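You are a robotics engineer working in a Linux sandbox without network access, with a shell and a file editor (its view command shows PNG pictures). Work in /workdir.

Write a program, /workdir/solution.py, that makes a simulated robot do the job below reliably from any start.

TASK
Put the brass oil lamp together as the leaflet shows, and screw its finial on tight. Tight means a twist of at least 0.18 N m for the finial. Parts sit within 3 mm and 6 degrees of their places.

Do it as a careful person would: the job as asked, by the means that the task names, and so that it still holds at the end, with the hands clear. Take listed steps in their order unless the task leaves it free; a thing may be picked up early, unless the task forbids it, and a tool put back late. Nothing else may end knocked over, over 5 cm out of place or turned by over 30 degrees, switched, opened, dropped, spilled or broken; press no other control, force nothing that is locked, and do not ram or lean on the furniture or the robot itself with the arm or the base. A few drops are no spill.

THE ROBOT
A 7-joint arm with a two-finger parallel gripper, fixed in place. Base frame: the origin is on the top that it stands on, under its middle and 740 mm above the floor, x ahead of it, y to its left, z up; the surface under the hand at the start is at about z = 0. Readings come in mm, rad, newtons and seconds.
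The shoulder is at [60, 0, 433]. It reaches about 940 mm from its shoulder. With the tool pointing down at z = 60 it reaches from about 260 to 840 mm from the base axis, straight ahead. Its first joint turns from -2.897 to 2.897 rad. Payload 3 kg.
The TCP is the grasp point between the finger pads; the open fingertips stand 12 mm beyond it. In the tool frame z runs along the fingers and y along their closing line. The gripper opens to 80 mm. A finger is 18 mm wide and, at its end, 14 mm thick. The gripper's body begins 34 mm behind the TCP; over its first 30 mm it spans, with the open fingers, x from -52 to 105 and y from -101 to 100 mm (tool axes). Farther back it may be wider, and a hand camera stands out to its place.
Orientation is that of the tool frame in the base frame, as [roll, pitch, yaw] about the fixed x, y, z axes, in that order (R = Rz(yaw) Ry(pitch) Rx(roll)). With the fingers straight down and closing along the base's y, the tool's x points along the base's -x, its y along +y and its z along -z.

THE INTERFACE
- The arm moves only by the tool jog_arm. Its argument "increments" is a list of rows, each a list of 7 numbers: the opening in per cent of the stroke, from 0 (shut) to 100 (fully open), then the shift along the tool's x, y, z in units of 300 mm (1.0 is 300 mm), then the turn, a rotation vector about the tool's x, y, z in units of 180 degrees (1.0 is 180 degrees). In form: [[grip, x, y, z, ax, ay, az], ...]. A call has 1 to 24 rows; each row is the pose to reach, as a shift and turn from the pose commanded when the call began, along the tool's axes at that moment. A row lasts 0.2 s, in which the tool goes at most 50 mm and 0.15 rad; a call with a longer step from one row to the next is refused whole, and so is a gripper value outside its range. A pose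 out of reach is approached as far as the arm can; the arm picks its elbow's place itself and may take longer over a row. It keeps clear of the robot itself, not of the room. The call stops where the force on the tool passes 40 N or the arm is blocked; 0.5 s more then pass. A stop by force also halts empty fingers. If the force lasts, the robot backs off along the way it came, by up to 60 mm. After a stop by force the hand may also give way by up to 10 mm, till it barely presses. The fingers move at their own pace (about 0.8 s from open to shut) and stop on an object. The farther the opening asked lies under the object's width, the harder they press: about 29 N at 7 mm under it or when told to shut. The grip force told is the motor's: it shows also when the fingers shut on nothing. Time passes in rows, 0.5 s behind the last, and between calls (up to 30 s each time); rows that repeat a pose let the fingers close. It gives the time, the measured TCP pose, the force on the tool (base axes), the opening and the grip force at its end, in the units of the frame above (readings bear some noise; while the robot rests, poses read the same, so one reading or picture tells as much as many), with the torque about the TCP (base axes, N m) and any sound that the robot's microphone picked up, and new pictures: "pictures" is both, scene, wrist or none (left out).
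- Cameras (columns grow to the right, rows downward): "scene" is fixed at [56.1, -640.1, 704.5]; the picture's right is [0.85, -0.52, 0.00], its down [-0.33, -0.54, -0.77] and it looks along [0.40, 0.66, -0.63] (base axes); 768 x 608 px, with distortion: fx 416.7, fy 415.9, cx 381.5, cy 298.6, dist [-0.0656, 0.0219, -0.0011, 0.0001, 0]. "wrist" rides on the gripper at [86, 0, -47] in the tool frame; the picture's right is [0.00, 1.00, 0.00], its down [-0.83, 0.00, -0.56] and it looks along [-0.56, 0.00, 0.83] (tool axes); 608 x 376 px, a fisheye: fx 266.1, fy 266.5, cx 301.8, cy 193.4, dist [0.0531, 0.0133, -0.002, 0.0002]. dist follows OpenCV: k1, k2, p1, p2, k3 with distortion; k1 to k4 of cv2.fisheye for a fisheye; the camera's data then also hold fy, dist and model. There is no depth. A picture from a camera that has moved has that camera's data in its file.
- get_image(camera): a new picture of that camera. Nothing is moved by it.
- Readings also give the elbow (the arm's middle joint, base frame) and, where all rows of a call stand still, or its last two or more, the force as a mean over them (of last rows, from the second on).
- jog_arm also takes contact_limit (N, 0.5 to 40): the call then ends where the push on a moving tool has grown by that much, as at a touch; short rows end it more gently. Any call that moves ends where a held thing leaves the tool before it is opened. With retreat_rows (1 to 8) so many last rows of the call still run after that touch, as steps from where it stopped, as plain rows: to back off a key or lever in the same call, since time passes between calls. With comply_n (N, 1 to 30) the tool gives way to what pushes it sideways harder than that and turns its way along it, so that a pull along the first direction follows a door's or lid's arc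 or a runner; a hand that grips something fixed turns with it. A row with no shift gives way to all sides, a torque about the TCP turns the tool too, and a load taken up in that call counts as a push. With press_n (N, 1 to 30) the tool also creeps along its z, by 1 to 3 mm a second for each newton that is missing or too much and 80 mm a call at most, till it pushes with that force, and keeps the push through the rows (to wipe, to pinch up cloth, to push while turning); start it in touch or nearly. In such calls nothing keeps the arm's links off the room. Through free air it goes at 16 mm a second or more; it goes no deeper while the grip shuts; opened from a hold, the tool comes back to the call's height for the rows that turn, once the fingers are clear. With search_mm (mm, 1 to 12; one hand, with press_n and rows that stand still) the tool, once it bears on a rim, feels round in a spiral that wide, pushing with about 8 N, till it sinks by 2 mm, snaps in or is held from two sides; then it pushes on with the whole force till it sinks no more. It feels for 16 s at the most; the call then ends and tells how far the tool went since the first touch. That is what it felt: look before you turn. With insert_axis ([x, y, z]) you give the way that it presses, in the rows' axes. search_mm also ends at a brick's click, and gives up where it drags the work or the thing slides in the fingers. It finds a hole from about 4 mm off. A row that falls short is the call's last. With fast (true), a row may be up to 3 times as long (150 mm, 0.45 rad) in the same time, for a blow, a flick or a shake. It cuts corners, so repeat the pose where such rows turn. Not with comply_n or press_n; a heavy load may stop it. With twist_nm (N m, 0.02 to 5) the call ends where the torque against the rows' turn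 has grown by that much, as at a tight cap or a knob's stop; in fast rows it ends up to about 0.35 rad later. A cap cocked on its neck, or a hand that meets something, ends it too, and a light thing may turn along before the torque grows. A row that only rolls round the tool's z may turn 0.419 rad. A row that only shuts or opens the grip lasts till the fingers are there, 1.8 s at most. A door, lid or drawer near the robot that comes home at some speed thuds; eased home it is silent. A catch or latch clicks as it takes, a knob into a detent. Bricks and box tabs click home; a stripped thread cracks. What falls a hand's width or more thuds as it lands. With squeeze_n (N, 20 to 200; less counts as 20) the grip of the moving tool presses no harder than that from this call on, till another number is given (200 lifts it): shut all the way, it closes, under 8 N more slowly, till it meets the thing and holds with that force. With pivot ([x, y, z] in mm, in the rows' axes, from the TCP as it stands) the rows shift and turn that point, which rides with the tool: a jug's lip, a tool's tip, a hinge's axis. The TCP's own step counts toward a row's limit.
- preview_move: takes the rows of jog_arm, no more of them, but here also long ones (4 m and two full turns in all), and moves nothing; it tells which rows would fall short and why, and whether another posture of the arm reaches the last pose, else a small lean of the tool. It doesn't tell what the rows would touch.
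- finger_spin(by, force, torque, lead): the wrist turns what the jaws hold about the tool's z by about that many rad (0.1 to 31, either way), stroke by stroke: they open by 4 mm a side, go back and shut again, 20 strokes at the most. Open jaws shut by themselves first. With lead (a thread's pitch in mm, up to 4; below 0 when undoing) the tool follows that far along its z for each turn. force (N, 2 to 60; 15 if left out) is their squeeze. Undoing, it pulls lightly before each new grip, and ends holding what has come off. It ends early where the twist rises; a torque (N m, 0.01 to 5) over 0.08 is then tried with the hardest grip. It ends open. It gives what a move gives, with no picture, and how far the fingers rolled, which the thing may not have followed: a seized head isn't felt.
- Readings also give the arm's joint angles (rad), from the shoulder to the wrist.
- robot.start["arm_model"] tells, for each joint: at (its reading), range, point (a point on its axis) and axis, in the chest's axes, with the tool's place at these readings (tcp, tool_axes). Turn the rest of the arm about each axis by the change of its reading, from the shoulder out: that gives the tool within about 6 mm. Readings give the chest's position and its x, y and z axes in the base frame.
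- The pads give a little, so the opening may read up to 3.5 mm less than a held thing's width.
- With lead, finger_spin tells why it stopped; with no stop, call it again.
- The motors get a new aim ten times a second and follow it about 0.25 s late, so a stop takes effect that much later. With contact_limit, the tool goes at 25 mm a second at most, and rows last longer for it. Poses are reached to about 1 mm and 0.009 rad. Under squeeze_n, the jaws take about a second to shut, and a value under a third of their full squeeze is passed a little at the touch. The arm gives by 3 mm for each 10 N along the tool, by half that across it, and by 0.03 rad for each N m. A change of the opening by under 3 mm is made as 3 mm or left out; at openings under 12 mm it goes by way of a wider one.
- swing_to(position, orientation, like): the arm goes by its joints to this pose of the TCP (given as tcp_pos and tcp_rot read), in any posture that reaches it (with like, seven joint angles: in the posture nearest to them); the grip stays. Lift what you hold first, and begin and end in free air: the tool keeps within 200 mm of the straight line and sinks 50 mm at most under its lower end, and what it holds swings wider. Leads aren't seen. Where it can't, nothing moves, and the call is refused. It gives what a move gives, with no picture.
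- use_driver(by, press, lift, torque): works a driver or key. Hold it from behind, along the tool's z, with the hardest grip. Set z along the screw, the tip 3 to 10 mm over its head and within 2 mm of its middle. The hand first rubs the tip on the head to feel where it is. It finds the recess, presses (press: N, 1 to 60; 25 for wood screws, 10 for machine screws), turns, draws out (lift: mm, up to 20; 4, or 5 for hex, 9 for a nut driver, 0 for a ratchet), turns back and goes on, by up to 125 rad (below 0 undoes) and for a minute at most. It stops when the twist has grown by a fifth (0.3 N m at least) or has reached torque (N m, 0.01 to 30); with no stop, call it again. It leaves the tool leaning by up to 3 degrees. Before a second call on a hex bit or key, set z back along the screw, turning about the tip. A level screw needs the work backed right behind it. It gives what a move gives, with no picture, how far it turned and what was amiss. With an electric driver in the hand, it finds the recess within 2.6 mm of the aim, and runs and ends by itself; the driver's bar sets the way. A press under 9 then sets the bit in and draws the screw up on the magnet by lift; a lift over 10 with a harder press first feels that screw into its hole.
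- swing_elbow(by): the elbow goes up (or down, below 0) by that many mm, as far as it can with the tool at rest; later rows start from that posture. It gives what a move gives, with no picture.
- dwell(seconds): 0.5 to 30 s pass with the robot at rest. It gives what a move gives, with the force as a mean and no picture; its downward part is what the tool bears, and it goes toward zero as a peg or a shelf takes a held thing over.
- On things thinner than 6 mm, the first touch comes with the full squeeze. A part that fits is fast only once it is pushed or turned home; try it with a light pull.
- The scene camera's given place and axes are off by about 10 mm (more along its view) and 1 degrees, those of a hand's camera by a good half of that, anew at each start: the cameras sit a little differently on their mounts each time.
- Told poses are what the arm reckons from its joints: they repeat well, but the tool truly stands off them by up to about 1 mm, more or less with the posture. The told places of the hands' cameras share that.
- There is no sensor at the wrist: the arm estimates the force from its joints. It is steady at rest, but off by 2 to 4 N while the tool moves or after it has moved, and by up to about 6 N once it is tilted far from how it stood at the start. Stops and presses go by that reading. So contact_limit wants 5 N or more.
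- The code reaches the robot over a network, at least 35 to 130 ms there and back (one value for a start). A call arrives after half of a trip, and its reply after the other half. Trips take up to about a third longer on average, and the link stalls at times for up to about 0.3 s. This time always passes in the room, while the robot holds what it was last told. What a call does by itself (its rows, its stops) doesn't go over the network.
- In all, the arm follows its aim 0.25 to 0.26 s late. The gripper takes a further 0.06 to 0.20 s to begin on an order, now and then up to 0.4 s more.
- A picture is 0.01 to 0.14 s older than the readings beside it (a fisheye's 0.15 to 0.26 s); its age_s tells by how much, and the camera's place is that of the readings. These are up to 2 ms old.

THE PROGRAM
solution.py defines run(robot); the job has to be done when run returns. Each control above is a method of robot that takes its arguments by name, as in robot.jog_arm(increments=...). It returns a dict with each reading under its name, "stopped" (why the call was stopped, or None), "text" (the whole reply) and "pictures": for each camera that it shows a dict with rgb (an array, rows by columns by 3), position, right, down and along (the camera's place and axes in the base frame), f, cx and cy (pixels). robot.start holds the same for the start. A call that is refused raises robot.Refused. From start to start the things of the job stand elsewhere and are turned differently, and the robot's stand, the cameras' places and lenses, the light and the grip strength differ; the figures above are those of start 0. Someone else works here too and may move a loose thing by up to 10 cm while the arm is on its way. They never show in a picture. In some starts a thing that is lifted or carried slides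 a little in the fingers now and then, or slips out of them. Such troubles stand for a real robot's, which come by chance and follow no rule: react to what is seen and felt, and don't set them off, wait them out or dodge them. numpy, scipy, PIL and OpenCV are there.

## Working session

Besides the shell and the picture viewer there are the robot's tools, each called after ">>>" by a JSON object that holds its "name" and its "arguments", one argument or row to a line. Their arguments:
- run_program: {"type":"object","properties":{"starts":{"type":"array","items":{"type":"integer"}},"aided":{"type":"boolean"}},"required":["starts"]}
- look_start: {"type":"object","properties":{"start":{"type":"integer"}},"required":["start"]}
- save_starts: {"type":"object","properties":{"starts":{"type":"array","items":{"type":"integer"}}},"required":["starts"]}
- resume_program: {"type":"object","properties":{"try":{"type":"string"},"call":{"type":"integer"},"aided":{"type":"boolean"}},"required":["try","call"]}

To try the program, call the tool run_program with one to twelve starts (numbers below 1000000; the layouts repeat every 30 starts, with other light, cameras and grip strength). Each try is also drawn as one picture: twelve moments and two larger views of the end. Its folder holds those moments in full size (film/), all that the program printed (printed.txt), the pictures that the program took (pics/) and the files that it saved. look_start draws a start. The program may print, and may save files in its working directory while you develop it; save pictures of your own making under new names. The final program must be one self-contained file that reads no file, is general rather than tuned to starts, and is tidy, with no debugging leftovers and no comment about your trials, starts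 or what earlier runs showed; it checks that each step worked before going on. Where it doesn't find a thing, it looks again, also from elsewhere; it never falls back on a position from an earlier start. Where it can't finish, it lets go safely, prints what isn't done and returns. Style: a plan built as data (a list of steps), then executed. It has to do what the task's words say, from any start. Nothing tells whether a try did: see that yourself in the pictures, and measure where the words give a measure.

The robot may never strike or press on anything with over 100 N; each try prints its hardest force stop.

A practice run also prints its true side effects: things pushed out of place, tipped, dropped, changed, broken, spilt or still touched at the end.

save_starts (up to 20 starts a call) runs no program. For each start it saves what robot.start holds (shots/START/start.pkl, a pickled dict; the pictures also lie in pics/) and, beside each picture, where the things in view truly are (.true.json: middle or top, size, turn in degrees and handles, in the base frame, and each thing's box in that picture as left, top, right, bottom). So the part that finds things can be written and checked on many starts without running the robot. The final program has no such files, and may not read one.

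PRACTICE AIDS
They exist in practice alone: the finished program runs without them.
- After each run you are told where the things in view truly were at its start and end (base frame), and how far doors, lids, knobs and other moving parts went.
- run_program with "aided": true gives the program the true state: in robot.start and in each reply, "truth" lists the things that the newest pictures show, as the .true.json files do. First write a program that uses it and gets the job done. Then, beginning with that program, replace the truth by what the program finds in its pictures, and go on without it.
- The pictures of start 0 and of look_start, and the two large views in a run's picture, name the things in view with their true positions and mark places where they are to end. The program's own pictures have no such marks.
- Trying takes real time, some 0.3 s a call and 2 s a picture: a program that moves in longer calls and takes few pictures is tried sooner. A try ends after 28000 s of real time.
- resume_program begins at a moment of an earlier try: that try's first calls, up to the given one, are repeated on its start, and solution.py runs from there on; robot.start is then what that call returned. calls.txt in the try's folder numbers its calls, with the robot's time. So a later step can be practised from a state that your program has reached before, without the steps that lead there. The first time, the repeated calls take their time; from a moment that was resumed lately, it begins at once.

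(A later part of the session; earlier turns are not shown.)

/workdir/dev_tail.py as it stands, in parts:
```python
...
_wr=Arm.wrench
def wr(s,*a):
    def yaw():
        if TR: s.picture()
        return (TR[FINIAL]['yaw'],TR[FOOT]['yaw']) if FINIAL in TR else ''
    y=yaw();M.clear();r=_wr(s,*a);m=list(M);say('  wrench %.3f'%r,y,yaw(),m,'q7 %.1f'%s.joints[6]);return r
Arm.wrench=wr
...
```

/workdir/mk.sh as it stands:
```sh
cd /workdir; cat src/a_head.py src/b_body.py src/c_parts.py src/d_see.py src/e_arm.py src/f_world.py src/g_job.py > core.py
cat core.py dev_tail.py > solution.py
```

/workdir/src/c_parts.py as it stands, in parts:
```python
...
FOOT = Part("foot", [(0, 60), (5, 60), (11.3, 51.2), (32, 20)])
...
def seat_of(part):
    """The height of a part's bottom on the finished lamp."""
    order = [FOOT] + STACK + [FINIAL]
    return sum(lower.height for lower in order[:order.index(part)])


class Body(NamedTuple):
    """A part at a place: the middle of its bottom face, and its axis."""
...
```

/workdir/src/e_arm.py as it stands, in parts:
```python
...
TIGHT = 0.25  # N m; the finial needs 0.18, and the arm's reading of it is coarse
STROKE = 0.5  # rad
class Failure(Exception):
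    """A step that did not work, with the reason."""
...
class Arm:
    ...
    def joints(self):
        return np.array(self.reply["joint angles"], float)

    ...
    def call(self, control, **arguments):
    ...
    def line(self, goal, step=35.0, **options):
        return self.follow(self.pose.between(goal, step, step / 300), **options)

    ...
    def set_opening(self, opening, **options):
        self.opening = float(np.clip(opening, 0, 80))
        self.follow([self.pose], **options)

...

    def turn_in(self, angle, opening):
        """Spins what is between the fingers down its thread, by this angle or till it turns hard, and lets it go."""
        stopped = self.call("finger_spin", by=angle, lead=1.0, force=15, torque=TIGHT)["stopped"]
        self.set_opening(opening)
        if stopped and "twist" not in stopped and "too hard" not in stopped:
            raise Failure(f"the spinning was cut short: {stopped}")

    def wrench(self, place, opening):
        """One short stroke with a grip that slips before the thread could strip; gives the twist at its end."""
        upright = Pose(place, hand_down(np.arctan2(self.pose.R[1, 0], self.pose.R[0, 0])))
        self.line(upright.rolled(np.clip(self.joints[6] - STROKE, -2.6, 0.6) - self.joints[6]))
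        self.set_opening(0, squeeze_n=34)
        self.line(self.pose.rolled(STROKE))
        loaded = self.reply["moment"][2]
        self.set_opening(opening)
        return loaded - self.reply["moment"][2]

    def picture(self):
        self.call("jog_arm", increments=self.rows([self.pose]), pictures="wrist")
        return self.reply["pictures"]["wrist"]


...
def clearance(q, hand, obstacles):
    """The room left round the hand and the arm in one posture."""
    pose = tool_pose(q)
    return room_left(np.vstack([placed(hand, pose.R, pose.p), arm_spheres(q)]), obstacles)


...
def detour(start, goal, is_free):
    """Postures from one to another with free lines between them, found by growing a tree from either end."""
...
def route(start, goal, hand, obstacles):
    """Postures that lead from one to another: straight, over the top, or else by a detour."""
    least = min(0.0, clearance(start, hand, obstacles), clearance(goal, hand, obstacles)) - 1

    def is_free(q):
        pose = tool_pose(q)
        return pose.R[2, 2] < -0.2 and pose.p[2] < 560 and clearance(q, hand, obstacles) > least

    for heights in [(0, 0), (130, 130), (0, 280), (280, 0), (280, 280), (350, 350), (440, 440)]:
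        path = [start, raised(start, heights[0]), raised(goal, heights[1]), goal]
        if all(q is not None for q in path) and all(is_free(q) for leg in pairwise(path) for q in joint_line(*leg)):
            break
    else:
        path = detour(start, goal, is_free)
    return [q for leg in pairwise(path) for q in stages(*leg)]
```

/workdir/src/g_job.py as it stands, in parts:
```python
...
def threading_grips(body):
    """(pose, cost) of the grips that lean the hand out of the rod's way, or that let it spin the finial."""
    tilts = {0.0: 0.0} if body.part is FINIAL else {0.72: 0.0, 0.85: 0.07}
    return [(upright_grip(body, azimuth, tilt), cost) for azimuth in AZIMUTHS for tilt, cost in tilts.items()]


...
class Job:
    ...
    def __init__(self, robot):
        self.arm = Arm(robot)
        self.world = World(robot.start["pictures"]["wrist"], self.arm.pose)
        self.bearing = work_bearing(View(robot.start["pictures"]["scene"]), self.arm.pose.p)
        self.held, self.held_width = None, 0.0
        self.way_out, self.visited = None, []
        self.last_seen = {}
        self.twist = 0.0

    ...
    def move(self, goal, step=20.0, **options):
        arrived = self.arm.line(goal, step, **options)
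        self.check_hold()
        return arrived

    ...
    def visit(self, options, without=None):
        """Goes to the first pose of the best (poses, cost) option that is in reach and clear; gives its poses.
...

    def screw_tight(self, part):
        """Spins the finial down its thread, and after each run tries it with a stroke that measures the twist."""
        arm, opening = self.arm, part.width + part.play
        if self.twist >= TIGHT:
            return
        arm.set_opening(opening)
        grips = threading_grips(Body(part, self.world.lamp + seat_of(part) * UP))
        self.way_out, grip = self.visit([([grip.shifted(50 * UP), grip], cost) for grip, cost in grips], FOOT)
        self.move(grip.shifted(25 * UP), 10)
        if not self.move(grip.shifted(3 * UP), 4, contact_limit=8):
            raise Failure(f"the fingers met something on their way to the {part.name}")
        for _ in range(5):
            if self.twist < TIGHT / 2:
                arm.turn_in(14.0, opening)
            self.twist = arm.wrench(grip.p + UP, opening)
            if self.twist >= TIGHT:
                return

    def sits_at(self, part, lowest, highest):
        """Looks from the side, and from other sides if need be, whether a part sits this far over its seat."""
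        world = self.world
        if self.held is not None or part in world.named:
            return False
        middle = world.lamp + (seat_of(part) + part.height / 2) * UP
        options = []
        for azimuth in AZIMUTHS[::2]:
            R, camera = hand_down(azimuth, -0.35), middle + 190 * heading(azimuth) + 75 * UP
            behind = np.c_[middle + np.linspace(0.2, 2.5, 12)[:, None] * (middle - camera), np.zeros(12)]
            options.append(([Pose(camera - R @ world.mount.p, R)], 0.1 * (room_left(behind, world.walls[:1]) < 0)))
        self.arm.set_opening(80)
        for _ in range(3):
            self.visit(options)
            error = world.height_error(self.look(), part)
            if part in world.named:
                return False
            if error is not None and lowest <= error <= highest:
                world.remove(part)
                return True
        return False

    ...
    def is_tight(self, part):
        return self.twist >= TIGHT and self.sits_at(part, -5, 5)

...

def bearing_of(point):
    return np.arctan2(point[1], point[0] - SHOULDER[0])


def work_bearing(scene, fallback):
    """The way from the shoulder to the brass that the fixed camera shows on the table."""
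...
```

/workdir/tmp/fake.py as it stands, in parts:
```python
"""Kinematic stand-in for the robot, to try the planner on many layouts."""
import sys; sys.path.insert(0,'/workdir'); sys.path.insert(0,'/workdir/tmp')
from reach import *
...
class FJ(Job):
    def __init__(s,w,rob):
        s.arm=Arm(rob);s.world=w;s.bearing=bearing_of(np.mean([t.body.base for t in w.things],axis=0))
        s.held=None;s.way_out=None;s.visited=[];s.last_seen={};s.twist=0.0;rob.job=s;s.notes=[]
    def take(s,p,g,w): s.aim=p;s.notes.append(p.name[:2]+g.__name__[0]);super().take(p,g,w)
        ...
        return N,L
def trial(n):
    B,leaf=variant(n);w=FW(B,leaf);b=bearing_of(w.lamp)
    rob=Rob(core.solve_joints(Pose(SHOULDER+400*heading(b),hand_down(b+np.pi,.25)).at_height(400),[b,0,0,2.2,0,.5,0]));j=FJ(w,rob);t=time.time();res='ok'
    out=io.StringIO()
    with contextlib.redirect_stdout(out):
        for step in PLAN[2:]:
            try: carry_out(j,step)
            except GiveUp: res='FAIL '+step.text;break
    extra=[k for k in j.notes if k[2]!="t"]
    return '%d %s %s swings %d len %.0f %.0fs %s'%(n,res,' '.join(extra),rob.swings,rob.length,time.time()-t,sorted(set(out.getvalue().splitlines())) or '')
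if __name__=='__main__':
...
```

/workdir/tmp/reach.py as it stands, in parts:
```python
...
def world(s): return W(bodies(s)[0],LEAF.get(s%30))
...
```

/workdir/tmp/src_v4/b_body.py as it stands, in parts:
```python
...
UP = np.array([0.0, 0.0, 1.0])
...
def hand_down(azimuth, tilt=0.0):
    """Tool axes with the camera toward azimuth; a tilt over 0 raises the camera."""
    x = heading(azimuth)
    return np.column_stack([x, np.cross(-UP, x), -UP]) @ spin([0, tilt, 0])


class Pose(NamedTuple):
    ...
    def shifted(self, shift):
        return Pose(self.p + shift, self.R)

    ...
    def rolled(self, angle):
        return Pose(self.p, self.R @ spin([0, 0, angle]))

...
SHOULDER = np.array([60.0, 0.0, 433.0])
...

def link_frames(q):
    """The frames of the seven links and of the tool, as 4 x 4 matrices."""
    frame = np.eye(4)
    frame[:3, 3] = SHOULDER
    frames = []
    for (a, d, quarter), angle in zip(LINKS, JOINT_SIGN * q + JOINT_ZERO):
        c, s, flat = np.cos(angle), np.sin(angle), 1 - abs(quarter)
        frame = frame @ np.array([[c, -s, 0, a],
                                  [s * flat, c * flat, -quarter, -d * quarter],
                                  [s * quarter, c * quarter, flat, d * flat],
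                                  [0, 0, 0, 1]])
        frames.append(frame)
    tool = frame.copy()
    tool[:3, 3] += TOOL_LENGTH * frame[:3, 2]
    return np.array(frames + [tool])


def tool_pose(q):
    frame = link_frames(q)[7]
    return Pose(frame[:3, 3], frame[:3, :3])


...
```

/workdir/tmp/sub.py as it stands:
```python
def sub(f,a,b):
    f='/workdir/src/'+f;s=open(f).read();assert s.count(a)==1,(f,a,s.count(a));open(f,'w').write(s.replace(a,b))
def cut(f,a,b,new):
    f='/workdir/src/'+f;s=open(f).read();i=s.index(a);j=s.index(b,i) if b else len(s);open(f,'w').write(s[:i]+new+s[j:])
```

```bash
cd /workdir; grep -a -B12 -A8 "swing off" runs/033_start27/trace.txt | cut -c1-220; for n in 15 17 19 20 23 25 27 28 26 18 6 22; do echo "== $n"; grep -a " X \|  ! " runs/033_start$n/trace.txt | grep -v "screw_tight\|finger_spin\|search ended\|feel" | cut -c1-200 | head -12; done
```

```text
   3.6   pic 0 survey tcp [324.3 299.8 400.4] gap 79.9
   7.3   pic 1 survey tcp [455.5  59.3 399.7] gap 79.9
  11.6   pic 2 survey tcp [ 400.3 -208.8  399.9] gap 79.9
  11.6 calibrate [ 8.   5.2 -2.6] spread 0.13 tips 0 things 9 named 9
  19.6   ! swing off True [-0.9  0.   0.6  2.6  0.5  0.9  0.6] [-0.7  0.   0.4  2.6  0.5  0.9  0.6]
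  20.4   pic 3 calibrate>look_down_on tcp [440.7 -56.2 245.1] gap 79.9
  24.4   pic 4 calibrate>look_down_on tcp [483.    1.8 245. ] gap 79.9
  28.2   pic 5 calibrate>look_down_on tcp [451.   52.7 245. ] gap 79.9
  28.2 calibrate [ 7.3  7.6 -7.5] spread 0.10 tips 0 things 10 named 10
  28.2 calibrate [ 7.8  7.1 -7.4] spread 0.11 tips 3 things 10 named 10
  28.2 search ['ball', 'spool', 'finial', 'small dish', 'disc', 'cone', 'large dish', 'bell', 'vase']
  50.1   pic 6 thread>fetch>take tcp [332.3 -95.  106.6] gap 55.9
  50.1     close bell moved [0.1 0.  0. ] lean 0 n 71 bore 1 res 0.17 err [ 0.3 -0.5  0. ] tilt 0
--
 113.9   pic 11 thread>fetch>take tcp [671.9 337.8 107.3] gap 51.6
 113.9     close vase moved [-0.1  0.   0. ] lean 0 n 63 bore 1 res 0.14 err [0.5 0.7 0. ] tilt 0
 117.0   pic 12 thread>fetch>take tcp [723.9 327.6  46.3] gap 51.6
 117.0     close vase moved [ 0. -0.  0.] lean 0 n 64 bore 1 res 0.11 err [0.5 0.4 0. ] tilt 0
 121.7   pic 13 thread>fetch>take tcp [749.4 324.6  16.4] gap 35.4
 121.7     close vase moved [-0.9  1.3 -0. ] lean 0 n 71 bore 1 res 0.52 err [-0.4  0.7 -0. ] tilt 0
 124.6 take vase threading_grips True q [ 1.2  1.1 -0.7  1.8 -0.1 -0.  -1.9] tilt 0.72 gap 35.4 N 21.6
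 129.5   pic 14 thread>enter>sight tcp [462.1  15.  245.1] gap 35.4
 129.5     close vase moved [-0.2 -0.2  0.4] lean 2 n 63 bore 1 res 0.23 err [ 0.9 -0.5  0.1] tilt 0
 129.5     close vase moved [-0.2 -0.2 -0.1] lean 0 n 63 bore 1 res 0.61 err [ 0.8 -0.4 -0.4] tilt 0
 129.5 sight lamp [428.8   3.7   0. ] [ 0.8 -0.3] q [ 0.4  0.3 -0.3  2.2 -0.2  1.3 -0.3]
 136.5 enter [ -0.3  -0.5 200.3]
 149.8   ! swing off True [-0.8  0.   0.5  2.5  0.3  0.9 -2.6] [-0.5  0.   0.3  2.5  0.3  0.9 -2.6]
 152.0   pic 15 is_seated>sits_at tcp [476.7 -64.1 120.1] gap 79.9
 152.0     height vase -1.0 [ -1. 863. 984.] [428.0, 4.0, 65.0]
 152.0 sits_at vase True real 324 q [-0.7  0.5  0.4  2.5  0.1  0.5 -2.5]
 166.4   pic 16 thread>fetch>take tcp [396.7 149.4 107. ] gap 62.1
 166.4     close disc moved [0.1 0.2 0. ] lean 0 n 83 bore 1 res 0.24 err [-0.2 -0.9  0. ] tilt 0
 169.2   pic 17 thread>fetch>take tcp [356.9 114.5  46.2] gap 62.1
 169.2     close disc moved [-0.  0. -0.] lean 0 n 82 bore 1 res 0.20 err [ 0.2 -0.4 -0. ] tilt 0
 174.3   pic 18 thread>fetch>take tcp [337.1  99.   16.6] gap 45.1
--
 367.1     close small dish moved [-0.1  0.3 -0. ] lean 0 n 77 bore 1 res 0.25 err [ 0.6  0.2 -0. ] tilt 0
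 370.0 take small dish threading_grips True q [ 1.6  0.8 -0.8  2.4 -0.2  0.5 -1. ] tilt 0.71 gap 21.6 N 21.7
 373.9   pic 39 thread>enter>sight tcp [471.4  19.8 258.4] gap 21.6
 373.9     close small dish moved [ 0.2 -0.1 -0.3] lean 1 n 87 bore 1 res 0.17 err [ 0.3 -0.1 -0.8] tilt 6
 373.9     close small dish moved [ 0.2 -0.1 -0.6] lean 0 n 87 bore 1 res 0.23 err [ 0.3 -0.1 -1. ] tilt 6
 373.9 sight lamp [428.7   3.8   0. ] [ 0.7 -0.2] q [ 0.4  0.2 -0.3  2.3 -0.2  1.2 -0.3]
 380.5 enter [  0.3  -0.3 200.6]
 392.2   pic 40 is_seated>sits_at tcp [496.3 -43.9 228.2] gap 79.7
 392.2     height small dish 0.5 [   0.5 2343.  2512. ] [429.0, 4.0, 173.0]
 392.2 sits_at small dish True real 656 q [-0.3  0.2  0.2  2.4  0.2  0.9 -2.7]
 394.2   ! detour 4
 402.1   ! swing_to thread>fetch>take>visit>travel tcp [-131.9 -482.3  123. ] gap 45.6 F [3.8, 5.1, 2.9] the force on the tool passed its limit at 40 N (the readings are from after the stop); the commanded pose is n  
 402.1   ! swing off False [-1.5  0.6 -0.4  2.2  0.1  0.4 -1.6] [-1.5  0.6 -0.4  2.3  0.1  0.4 -1.7]
 402.1   X travel Failure the arm does not get where it should
 402.1   X visit Failure the arm does not get where it should
 402.1   X take Failure the arm does not get where it should
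 402.1 sits_at cone False real 666 q [-1.5  0.6 -0.4  2.3  0.1  0.4 -1.7]
 411.1   pic 41 thread>fetch>take tcp [ 236.5 -397.5  106.7] gap 45.6
 411.1     close cone moved [-0. -0.  0.] lean 0 n 57 bore 1 res 0.15 err [ 0.4 -0.   0. ] tilt 0
 413.8   pic 42 thread>fetch>take tcp [ 281.6 -372.    46.9] gap 45.6
 413.8     close cone moved [-0.   0.1  0. ] lean 0 n 83 bore 1 res 0.18 err [0.8 0.  0. ] tilt 0
== 15
 335.0   ! jog_arm thread>move tcp [528.1 130.9 158.8] gap 29.0 F [-3.7, -5.0, 1.7] stopped in row 13: the force on the tool changed by as much as was asked; the commanded pose now lies on the r  
 506.5   ! jog_arm start_thread>enter tcp [527.3 131.  219.8] gap 26.6 F [0.0, -0.9, 2.4] stopped in row 3: it sank and bears again, or is held from two sides; the commanded pose is now the measured o
== 17
  47.3   ! detour 4
  67.5   ! detour 4
 170.0   ! swing off True [ 0.7  0.  -0.1  2.5 -0.   1.4 -0. ] [ 0.5  0.   0.1  2.5 -0.   1.4 -0. ]
 389.9   ! jog_arm thread>move tcp [408.9 -18.8 193.1] gap 21.2 F [-0.7, -1.4, 0.2] stopped in row 9: the force on the tool changed by as much as was asked; the commanded pose now lies on the ro  
 390.9   ! jog_arm thread>move tcp [409.1 -18.7 193.1] gap 21.2 F [-0.6, -1.4, 0.0] stopped in row 2: the force on the tool changed by as much as was asked; the commanded pose now lies on the ro  
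 506.1   ! jog_arm start_thread>fetch>stand_up>put_down>move tcp [539.9 201.9  18.1] gap 26.2 F [-1.2, 0.4, 0.5] stopped in row 9: the force on the tool changed by as much as was asked; the commanded 
 543.3   ! jog_arm start_thread>enter tcp [408.3 -19.1 220.4] gap 26.5 F [2.2, 1.2, 0.8] stopped in row 3: it sank and bears again, or is held from two sides; the commanded pose is now the measured o 
 578.4   ! swing off True [-0.4  0.1  0.2  2.4  0.2  1.  -2.8] [-0.2  0.1 -0.   2.4  0.2  1.  -2.8]
== 19
 361.7   ! detour 4
 382.1   ! swing off True [ 1.9  1.  -0.5  1.8  0.1 -0.3 -2.6] [ 1.9  1.  -0.5  1.8 -0.  -0.3 -2.4]
 418.1   ! detour 5
 438.8   ! detour 3
 481.9   ! refused swing_to was refused: it found no way there; nothing moved
 532.6   ! jog_arm start_thread>enter tcp [280.6 494.5 219.1] gap 26.1 F [-2.0, 1.3, 1.5] stopped in row 3: it sank and bears again, or is held from two sides; the commanded pose is now the measured o
== 20
 204.9   ! detour 3
 438.8   ! jog_arm thread>fetch>take>leave>move tcp [ 392.4 -167.3   78.1] gap 0.0 F [-1.3, 0.7, 0.6] stopped in row 6: the held thing left the tool; the commanded pose is now the measured one  
 440.2   X check_hold Failure the cone slipped out of the fingers
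 440.2   X take Failure the cone slipped out of the fingers
 459.9   ! detour 4
 520.3   ! detour 4
 585.6   ! jog_arm start_thread>fetch>stand_up>put_down>move tcp [449.8 103.6  19.9] gap 26.4 F [-0.1, 0.8, -0.9] stopped in row 9: the force on the tool changed by as much as was asked; the commanded
 625.0   ! jog_arm start_thread>enter tcp [497.  265.3 219.8] gap 26.4 F [1.1, 0.9, 0.9] stopped in row 3: it sank and bears again, or is held from two sides; the commanded pose is now the measured o 
1385.7   ! swing off True [-0.5 -0.   0.9  2.6  0.7  0.5 -1.6] [-0.3 -0.   0.7  2.6  0.7  0.5 -1.6]
== 23
  44.4   ! detour 4
 152.8   ! detour 3
 176.0   ! detour 3
 342.1   ! jog_arm thread>enter>move tcp [455.1  41.6 221.4] gap 29.4 F [-2.3, 1.1, -2.7] stopped in row 6: the force on the tool changed by as much as was asked; the commanded pose now lies on the ro
 356.7   ! jog_arm thread>move tcp [454.8  41.6 158.6] gap 29.2 F [-4.5, 0.6, -0.6] stopped in row 7: the force on the tool changed by as much as was asked; the commanded pose now lies on the ro  
 357.8   ! jog_arm thread>move tcp [454.8  41.6 158.6] gap 29.2 F [-3.8, 1.3, -1.0] stopped in row 2: the force on the tool changed by as much as was asked; the commanded pose now lies on the ro  
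 490.4   ! jog_arm start_thread>fetch>stand_up>put_down>move tcp [456.4 332.   15.3] gap 26.5 F [-1.3, -0.3, -0.8] stopped in row 9: the force on the tool changed by as much as was asked; the commande
 557.6   ! jog_arm start_thread>enter tcp [453.1  40.7 219.9] gap 26.5 F [-0.5, -0.7, 0.3] stopped in row 3: it sank and bears again, or is held from two sides; the commanded pose is now the measured 
== 25
 460.5   ! jog_arm start_thread>fetch>stand_up>put_down>move tcp [394.  318.1  20.6] gap 26.8 F [0.3, 0.8, -2.0] stopped in row 8: the force on the tool changed by as much as was asked; the commanded 
 495.4   ! jog_arm start_thread>enter tcp [471.3 131.9 219.8] gap 26.3 F [0.6, 0.1, -0.9] stopped in row 3: it sank and bears again, or is held from two sides; the commanded pose is now the measured o
 714.5   ! swing off True [ 0.3 -0.  -0.   2.6 -0.   0.6 -0.2] [ 0.1 -0.   0.2  2.6  0.   0.6 -0.2]
 845.6   ! swing off True [ 0.3 -0.   0.   2.6 -0.   0.6 -1.1] [ 0.1 -0.   0.2  2.6  0.   0.6 -1.1]
 922.2   ! swing off True [ 0.3 -0.   0.   2.6 -0.   0.6  0.5] [ 0.1 -0.   0.2  2.6  0.   0.6  0.5]
1012.0   ! swing off True [ 0.3 -0.   0.   2.6 -0.   0.6 -3. ] [-0.  -0.   0.3  2.6  0.   0.6 -3. ]
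== 27
  19.6   ! swing off True [-0.9  0.   0.6  2.6  0.5  0.9  0.6] [-0.7  0.   0.4  2.6  0.5  0.9  0.6]
 149.8   ! swing off True [-0.8  0.   0.5  2.5  0.3  0.9 -2.6] [-0.5  0.   0.3  2.5  0.3  0.9 -2.6]
 394.2   ! detour 4
 402.1   ! swing_to thread>fetch>take>visit>travel tcp [-131.9 -482.3  123. ] gap 45.6 F [3.8, 5.1, 2.9] the force on the tool passed its limit at 40 N (the readings are from after the stop); the comm
 402.1   ! swing off False [-1.5  0.6 -0.4  2.2  0.1  0.4 -1.6] [-1.5  0.6 -0.4  2.3  0.1  0.4 -1.7]
 402.1   X travel Failure the arm does not get where it should
 402.1   X visit Failure the arm does not get where it should
 402.1   X take Failure the arm does not get where it should
 513.4   ! jog_arm start_thread>enter tcp [428.9   4.  220.1] gap 26.2 F [-1.4, 2.7, 1.8] stopped in row 3: it sank and bears again, or is held from two sides; the commanded pose is now the measured o
== 28
  55.4   ! swing off True [-0.6 -0.   0.7  2.5  0.4  1.3  0.3] [-0.1 -0.   0.1  2.5  0.4  1.3  0.3]
 337.1   ! jog_arm thread>move tcp [385.2 224.4 158.9] gap 29.2 F [-0.2, -2.4, 0.5] stopped in row 13: the force on the tool changed by as much as was asked; the commanded pose now lies on the r  
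 469.9   ! jog_arm start_thread>fetch>stand_up>put_down>move tcp [553.2 161.9  18.8] gap 26.9 F [0.9, -2.2, 1.6] stopped in row 9: the force on the tool changed by as much as was asked; the commanded 
 506.5   ! jog_arm start_thread>enter tcp [384.5 224.  220.2] gap 26.2 F [1.2, -0.8, 0.8] stopped in row 3: it sank and bears again, or is held from two sides; the commanded pose is now the measured o
== 26
  14.2   X visit OutOfReach no pose for it is in reach and clear
 184.7   ! swing off True [-0.6  0.1  0.5  2.4  0.2  1.3  0.3] [-0.4  0.1  0.3  2.4  0.3  1.3  0.3]
 473.4   ! jog_arm start_thread>fetch>stand_up>put_down>move tcp [ 54.7 464.3  15.9] gap 26.7 F [0.0, -1.0, -0.4] stopped in row 10: the force on the tool changed by as much as was asked; the commande
 541.7   ! jog_arm start_thread>enter tcp [164.4 303.8 219.7] gap 26.1 F [-0.7, 1.5, 0.0] stopped in row 3: it sank and bears again, or is held from two sides; the commanded pose is now the measured o
 576.1   ! swing off True [ 0.9  0.   0.2  2.4  0.1  1.  -2.9] [ 1.1  0.  -0.1  2.4  0.1  1.  -2.9]
 945.0   ! swing off True [ 0.9  0.   0.2  2.4  0.1  1.  -2.9] [ 1.1  0.   0.   2.4  0.1  1.  -2.9]
== 18
 162.6   X visit OutOfReach no pose for it is in reach and clear
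 162.6   X take OutOfReach no pose for it is in reach and clear
 165.0   ! detour 3
 165.0   ! refused swing_to was refused: it found no way there; nothing moved
 170.6   ! refused swing_to was refused: it found no way there; nothing moved
 172.2   ! refused swing_to was refused: it found no way there; nothing moved
 172.2   X travel OutOfReach swing_to was refused: it found no way there; nothing moved
 174.3   ! preview thread>fetch>stand_up>take>visit [ 0.3  0.2 -0.   2.9  2.1  0.  -1.3] would fall short: row 1, 2 (row 1: the arm would meet the robot's body; short by 54.0 mm and 0.0 rad; another p
 174.3   ! refused swing_to was refused: it found no way there; nothing moved
 194.2   ! swing off True [ 1.   0.  -0.   2.8  1.   0.3  0.5] [0.8 0.  0.2 2.8 1.  0.3 0.5]
 338.2   ! jog_arm thread>move tcp [199.  422.3 186.2] gap 21.4 F [0.3, -0.8, -2.7] stopped in row 10: the force on the tool changed by as much as was asked; the commanded pose now lies on the r  
 478.0   ! swing off True [ 0.2  0.6  0.4  2.5 -0.  -0.2 -0.6] [ 0.2  0.6  0.4  2.5  0.1 -0.2 -0.7]
== 6
 136.2   ! jog_arm thread>fetch>take>leave>move tcp [595.3 169.6  53.9] gap 0.0 F [-0.8, -3.1, -2.6] stopped in row 5: the held thing left the tool; the commanded pose is now the measured one  
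 137.7   X check_hold Failure the vase slipped out of the fingers
 137.7   X take Failure the vase slipped out of the fingers
 144.5   ! swing off True [-1.  -0.   0.6  2.5  0.4  0.9 -2.4] [-0.9 -0.   0.5  2.5  0.4  0.9 -2.4]
 213.0   ! detour 5
 235.0   ! detour 3
 261.4   ! swing off True [-1.  -0.   0.6  2.5  0.4  0.9 -2.4] [-0.6 -0.   0.2  2.5  0.4  0.9 -2.4]
 274.2   ! swing off True [-1.4  0.1  0.7  2.4  0.4  1.3  0.5] [-1.3  0.1  0.6  2.4  0.4  1.3  0.4]
 396.5   ! jog_arm thread>move tcp [448.2 -28.5 158.8] gap 29.4 F [-1.2, -2.6, -0.9] stopped in row 13: the force on the tool changed by as much as was asked; the commanded pose now lies on the r  
 397.6   ! jog_arm thread>move tcp [448.2 -28.5 158.8] gap 29.4 F [-1.3, -2.7, -0.6] stopped in row 2: the force on the tool changed by as much as was asked; the commanded pose now lies on the ro  
 490.6   X visit OutOfReach no pose for it is in reach and clear
 490.6   X take OutOfReach no pose for it is in reach and clear
== 22
   1.8   X visit OutOfReach no pose for it is in reach and clear
 418.8   X visit OutOfReach no pose for it is in reach and clear
 418.8   X take OutOfReach no pose for it is in reach and clear
 519.5   ! jog_arm start_thread>enter tcp [ 44.8 713.6 222.4] gap 26.2 F [-0.7, -1.1, 1.0] stopped in row 3: it sank and bears again, or is held from two sides; the commanded pose is now the measured 
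```

```bash
cd /workdir; cat > tmp/e3.py <<'E'
import sys; sys.path.insert(0,'/workdir/tmp')
from sub import *
cut('e_arm.py','    def turn_in(','    def picture(','''    def turn_in(self, angle, opening):
        """Spins what is between the fingers down its thread and lets it go; tells whether the twist got tight."""
        stopped = self.call("finger_spin", by=angle, lead=1.0, force=15, torque=TIGHT)["stopped"]
        self.set_opening(opening)
        if stopped and "twist" not in stopped and "too hard" not in stopped:
            raise Failure(f"the spinning was cut short: {stopped}")
        return bool(stopped)

    def wrench(self, place, opening, **options):
        """One short stroke with a grip that slips before the thread could strip; tells whether it was stopped."""
        upright = Pose(place, hand_down(np.arctan2(self.pose.R[1, 0], self.pose.R[0, 0])))
        self.line(upright.rolled(np.clip(self.joints[6] - STROKE, -2.6, 0.6) - self.joints[6]))
        self.set_opening(0, squeeze_n=34)
        stopped, gap = not self.line(self.pose.rolled(STROKE), **options), self.gap
        self.set_opening(opening)
        if gap < opening / 2:
            raise Failure("the fingers lost their hold in a tightening stroke")
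        return stopped

''')
cut('g_job.py','    def screw_tight(','    def sits_at(','''    def screw_tight(self, part):
        """Spins the finial down till the wrist feels that it is tight, and adds a few strokes with a hard grip."""
        arm, opening = self.arm, part.width + part.play
        if self.felt_tight:
            return
        arm.set_opening(opening)
        grips = threading_grips(Body(part, self.world.lamp + seat_of(part) * UP))
        self.way_out, grip = self.visit([([grip.shifted(50 * UP), grip], cost) for grip, cost in grips], FOOT)
        self.move(grip.shifted(25 * UP), 10)
        if not self.move(grip.shifted(4 * UP), 4, contact_limit=8):
            raise Failure(f"the fingers met something on their way to the {part.name}")
        arm.turn_in(22.0, opening)
        arm.line(Pose(grip.p + UP, arm.pose.R), 3)
        self.felt_tight = arm.turn_in(22.0, opening) or arm.wrench(grip.p, opening, twist_nm=TIGHT)
        for _ in range(3 * self.felt_tight):
            arm.wrench(grip.p, opening)

''')
sub('g_job.py','self.twist = 0.0','self.felt_tight = False')
sub('g_job.py','return self.twist >= TIGHT and self.sits_at','return self.felt_tight and self.sits_at')
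sub('e_arm.py','''    """Postures that lead from one to another: straight, over the top, or else by a detour."""
    least = min(0.0, clearance(start, hand, obstacles), clearance(goal, hand, obstacles)) - 1

    def is_free(q):
        pose = tool_pose(q)
        return pose.R[2, 2] < -0.2 and pose.p[2] < 560 and clearance(q, hand, obstacles) > least
''','''    """Postures that lead from one to another: straight, over the top, or else by a detour that does not stray far."""
    least = min(0.0, clearance(start, hand, obstacles), clearance(goal, hand, obstacles)) - 1
    right, left = sorted(bearing_of(tool_pose(q).p) for q in (start, goal))

    def is_free(q):
        pose = tool_pose(q)
        return (pose.R[2, 2] < -0.2 and pose.p[2] < 560 and right - 0.35 < bearing_of(pose.p) < left + 0.35
                and clearance(q, hand, obstacles) > least)
''')
sub('g_job.py','''def bearing_of(point):
    return np.arctan2(point[1], point[0] - SHOULDER[0])


''','')
sub('b_body.py','''def link_frames(q):''','''def bearing_of(point):
    return np.arctan2(point[1], point[0] - SHOULDER[0])


def link_frames(q):''')
E
python3 tmp/e3.py
python3 - <<'E'
s=open('/workdir/dev_tail.py').read()
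s=s.replace("def wr(s,*a):","def wr(s,*a,**k):").replace("r=_wr(s,*a);","r=_wr(s,*a,**k);").replace("'  wrench %.3f'%r","'  wrench %s'%r")
open('/workdir/dev_tail.py','w').write(s)
s=open('/workdir/tmp/fake.py').read()
s=s.replace("s.twist=0.0","s.felt_tight=False").replace("swings %d len","swings %d det %s len").replace("rob.swings,rob.length","rob.swings,''.join(DET),rob.length").replace("def trial(n):\n","""DET=[];_d=core.detour
def det(*a):
    try: r=_d(*a);DET.append('+');return r
    except OutOfReach: DET.append('-');raise
core.detour=det
def trial(n):
    DET.clear()
""")
open('/workdir/tmp/fake.py','w').write(s)
E
sh mk.sh; OMP_NUM_THREADS=1 timeout 570 python3 tmp/fake.py $(seq 0 29)
```

```text
0 ok fim swings 41 det  len 55 27s 
1 ok fim fim swings 45 det  len 66 30s 
2 ok fim swings 46 det +++ len 68 20s 
3 ok fim swings 44 det  len 63 21s 
4 ok fim swings 50 det  len 54 19s 
5 ok fim swings 42 det  len 55 28s 
6 ok fim fie fim swings 49 det  len 61 22s 
7 ok fim swings 47 det  len 66 22s 
8 ok fim swings 56 det ++ len 51 24s 
9 ok fim fim swings 49 det  len 52 33s 
10 ok fim swings 64 det  len 43 23s 
11 ok fim fim swings 51 det  len 61 24s 
12 ok fim swings 51 det ++ len 55 27s 
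13 ok fim fim swings 48 det  len 58 23s 
14 ok fim swings 68 det  len 46 19s 
15 ok fim swings 46 det  len 49 16s 
16 ok fim swings 45 det  len 50 20s 
17 ok fim fim swings 53 det +++ len 64 26s 
18 ok dim fim swings 48 det  len 48 28s 
19 ok fim swings 53 det +++ len 49 34s 
20 ok fim swings 53 det  len 48 23s 
21 ok fim swings 44 det  len 51 16s 
22 ok fim fie fim swings 56 det + len 51 38s 
23 ok fim fim swings 58 det ++++ len 70 29s 
24 ok fim swings 56 det +++ len 54 28s 
25 ok fim swings 45 det  len 53 18s 
26 ok fim fim swings 43 det ++ len 66 26s 
27 ok fim swings 47 det ++ len 57 27s 
28 ok fim swings 44 det  len 52 19s 
29 ok fim swings 51 det  len 54 29s 
```

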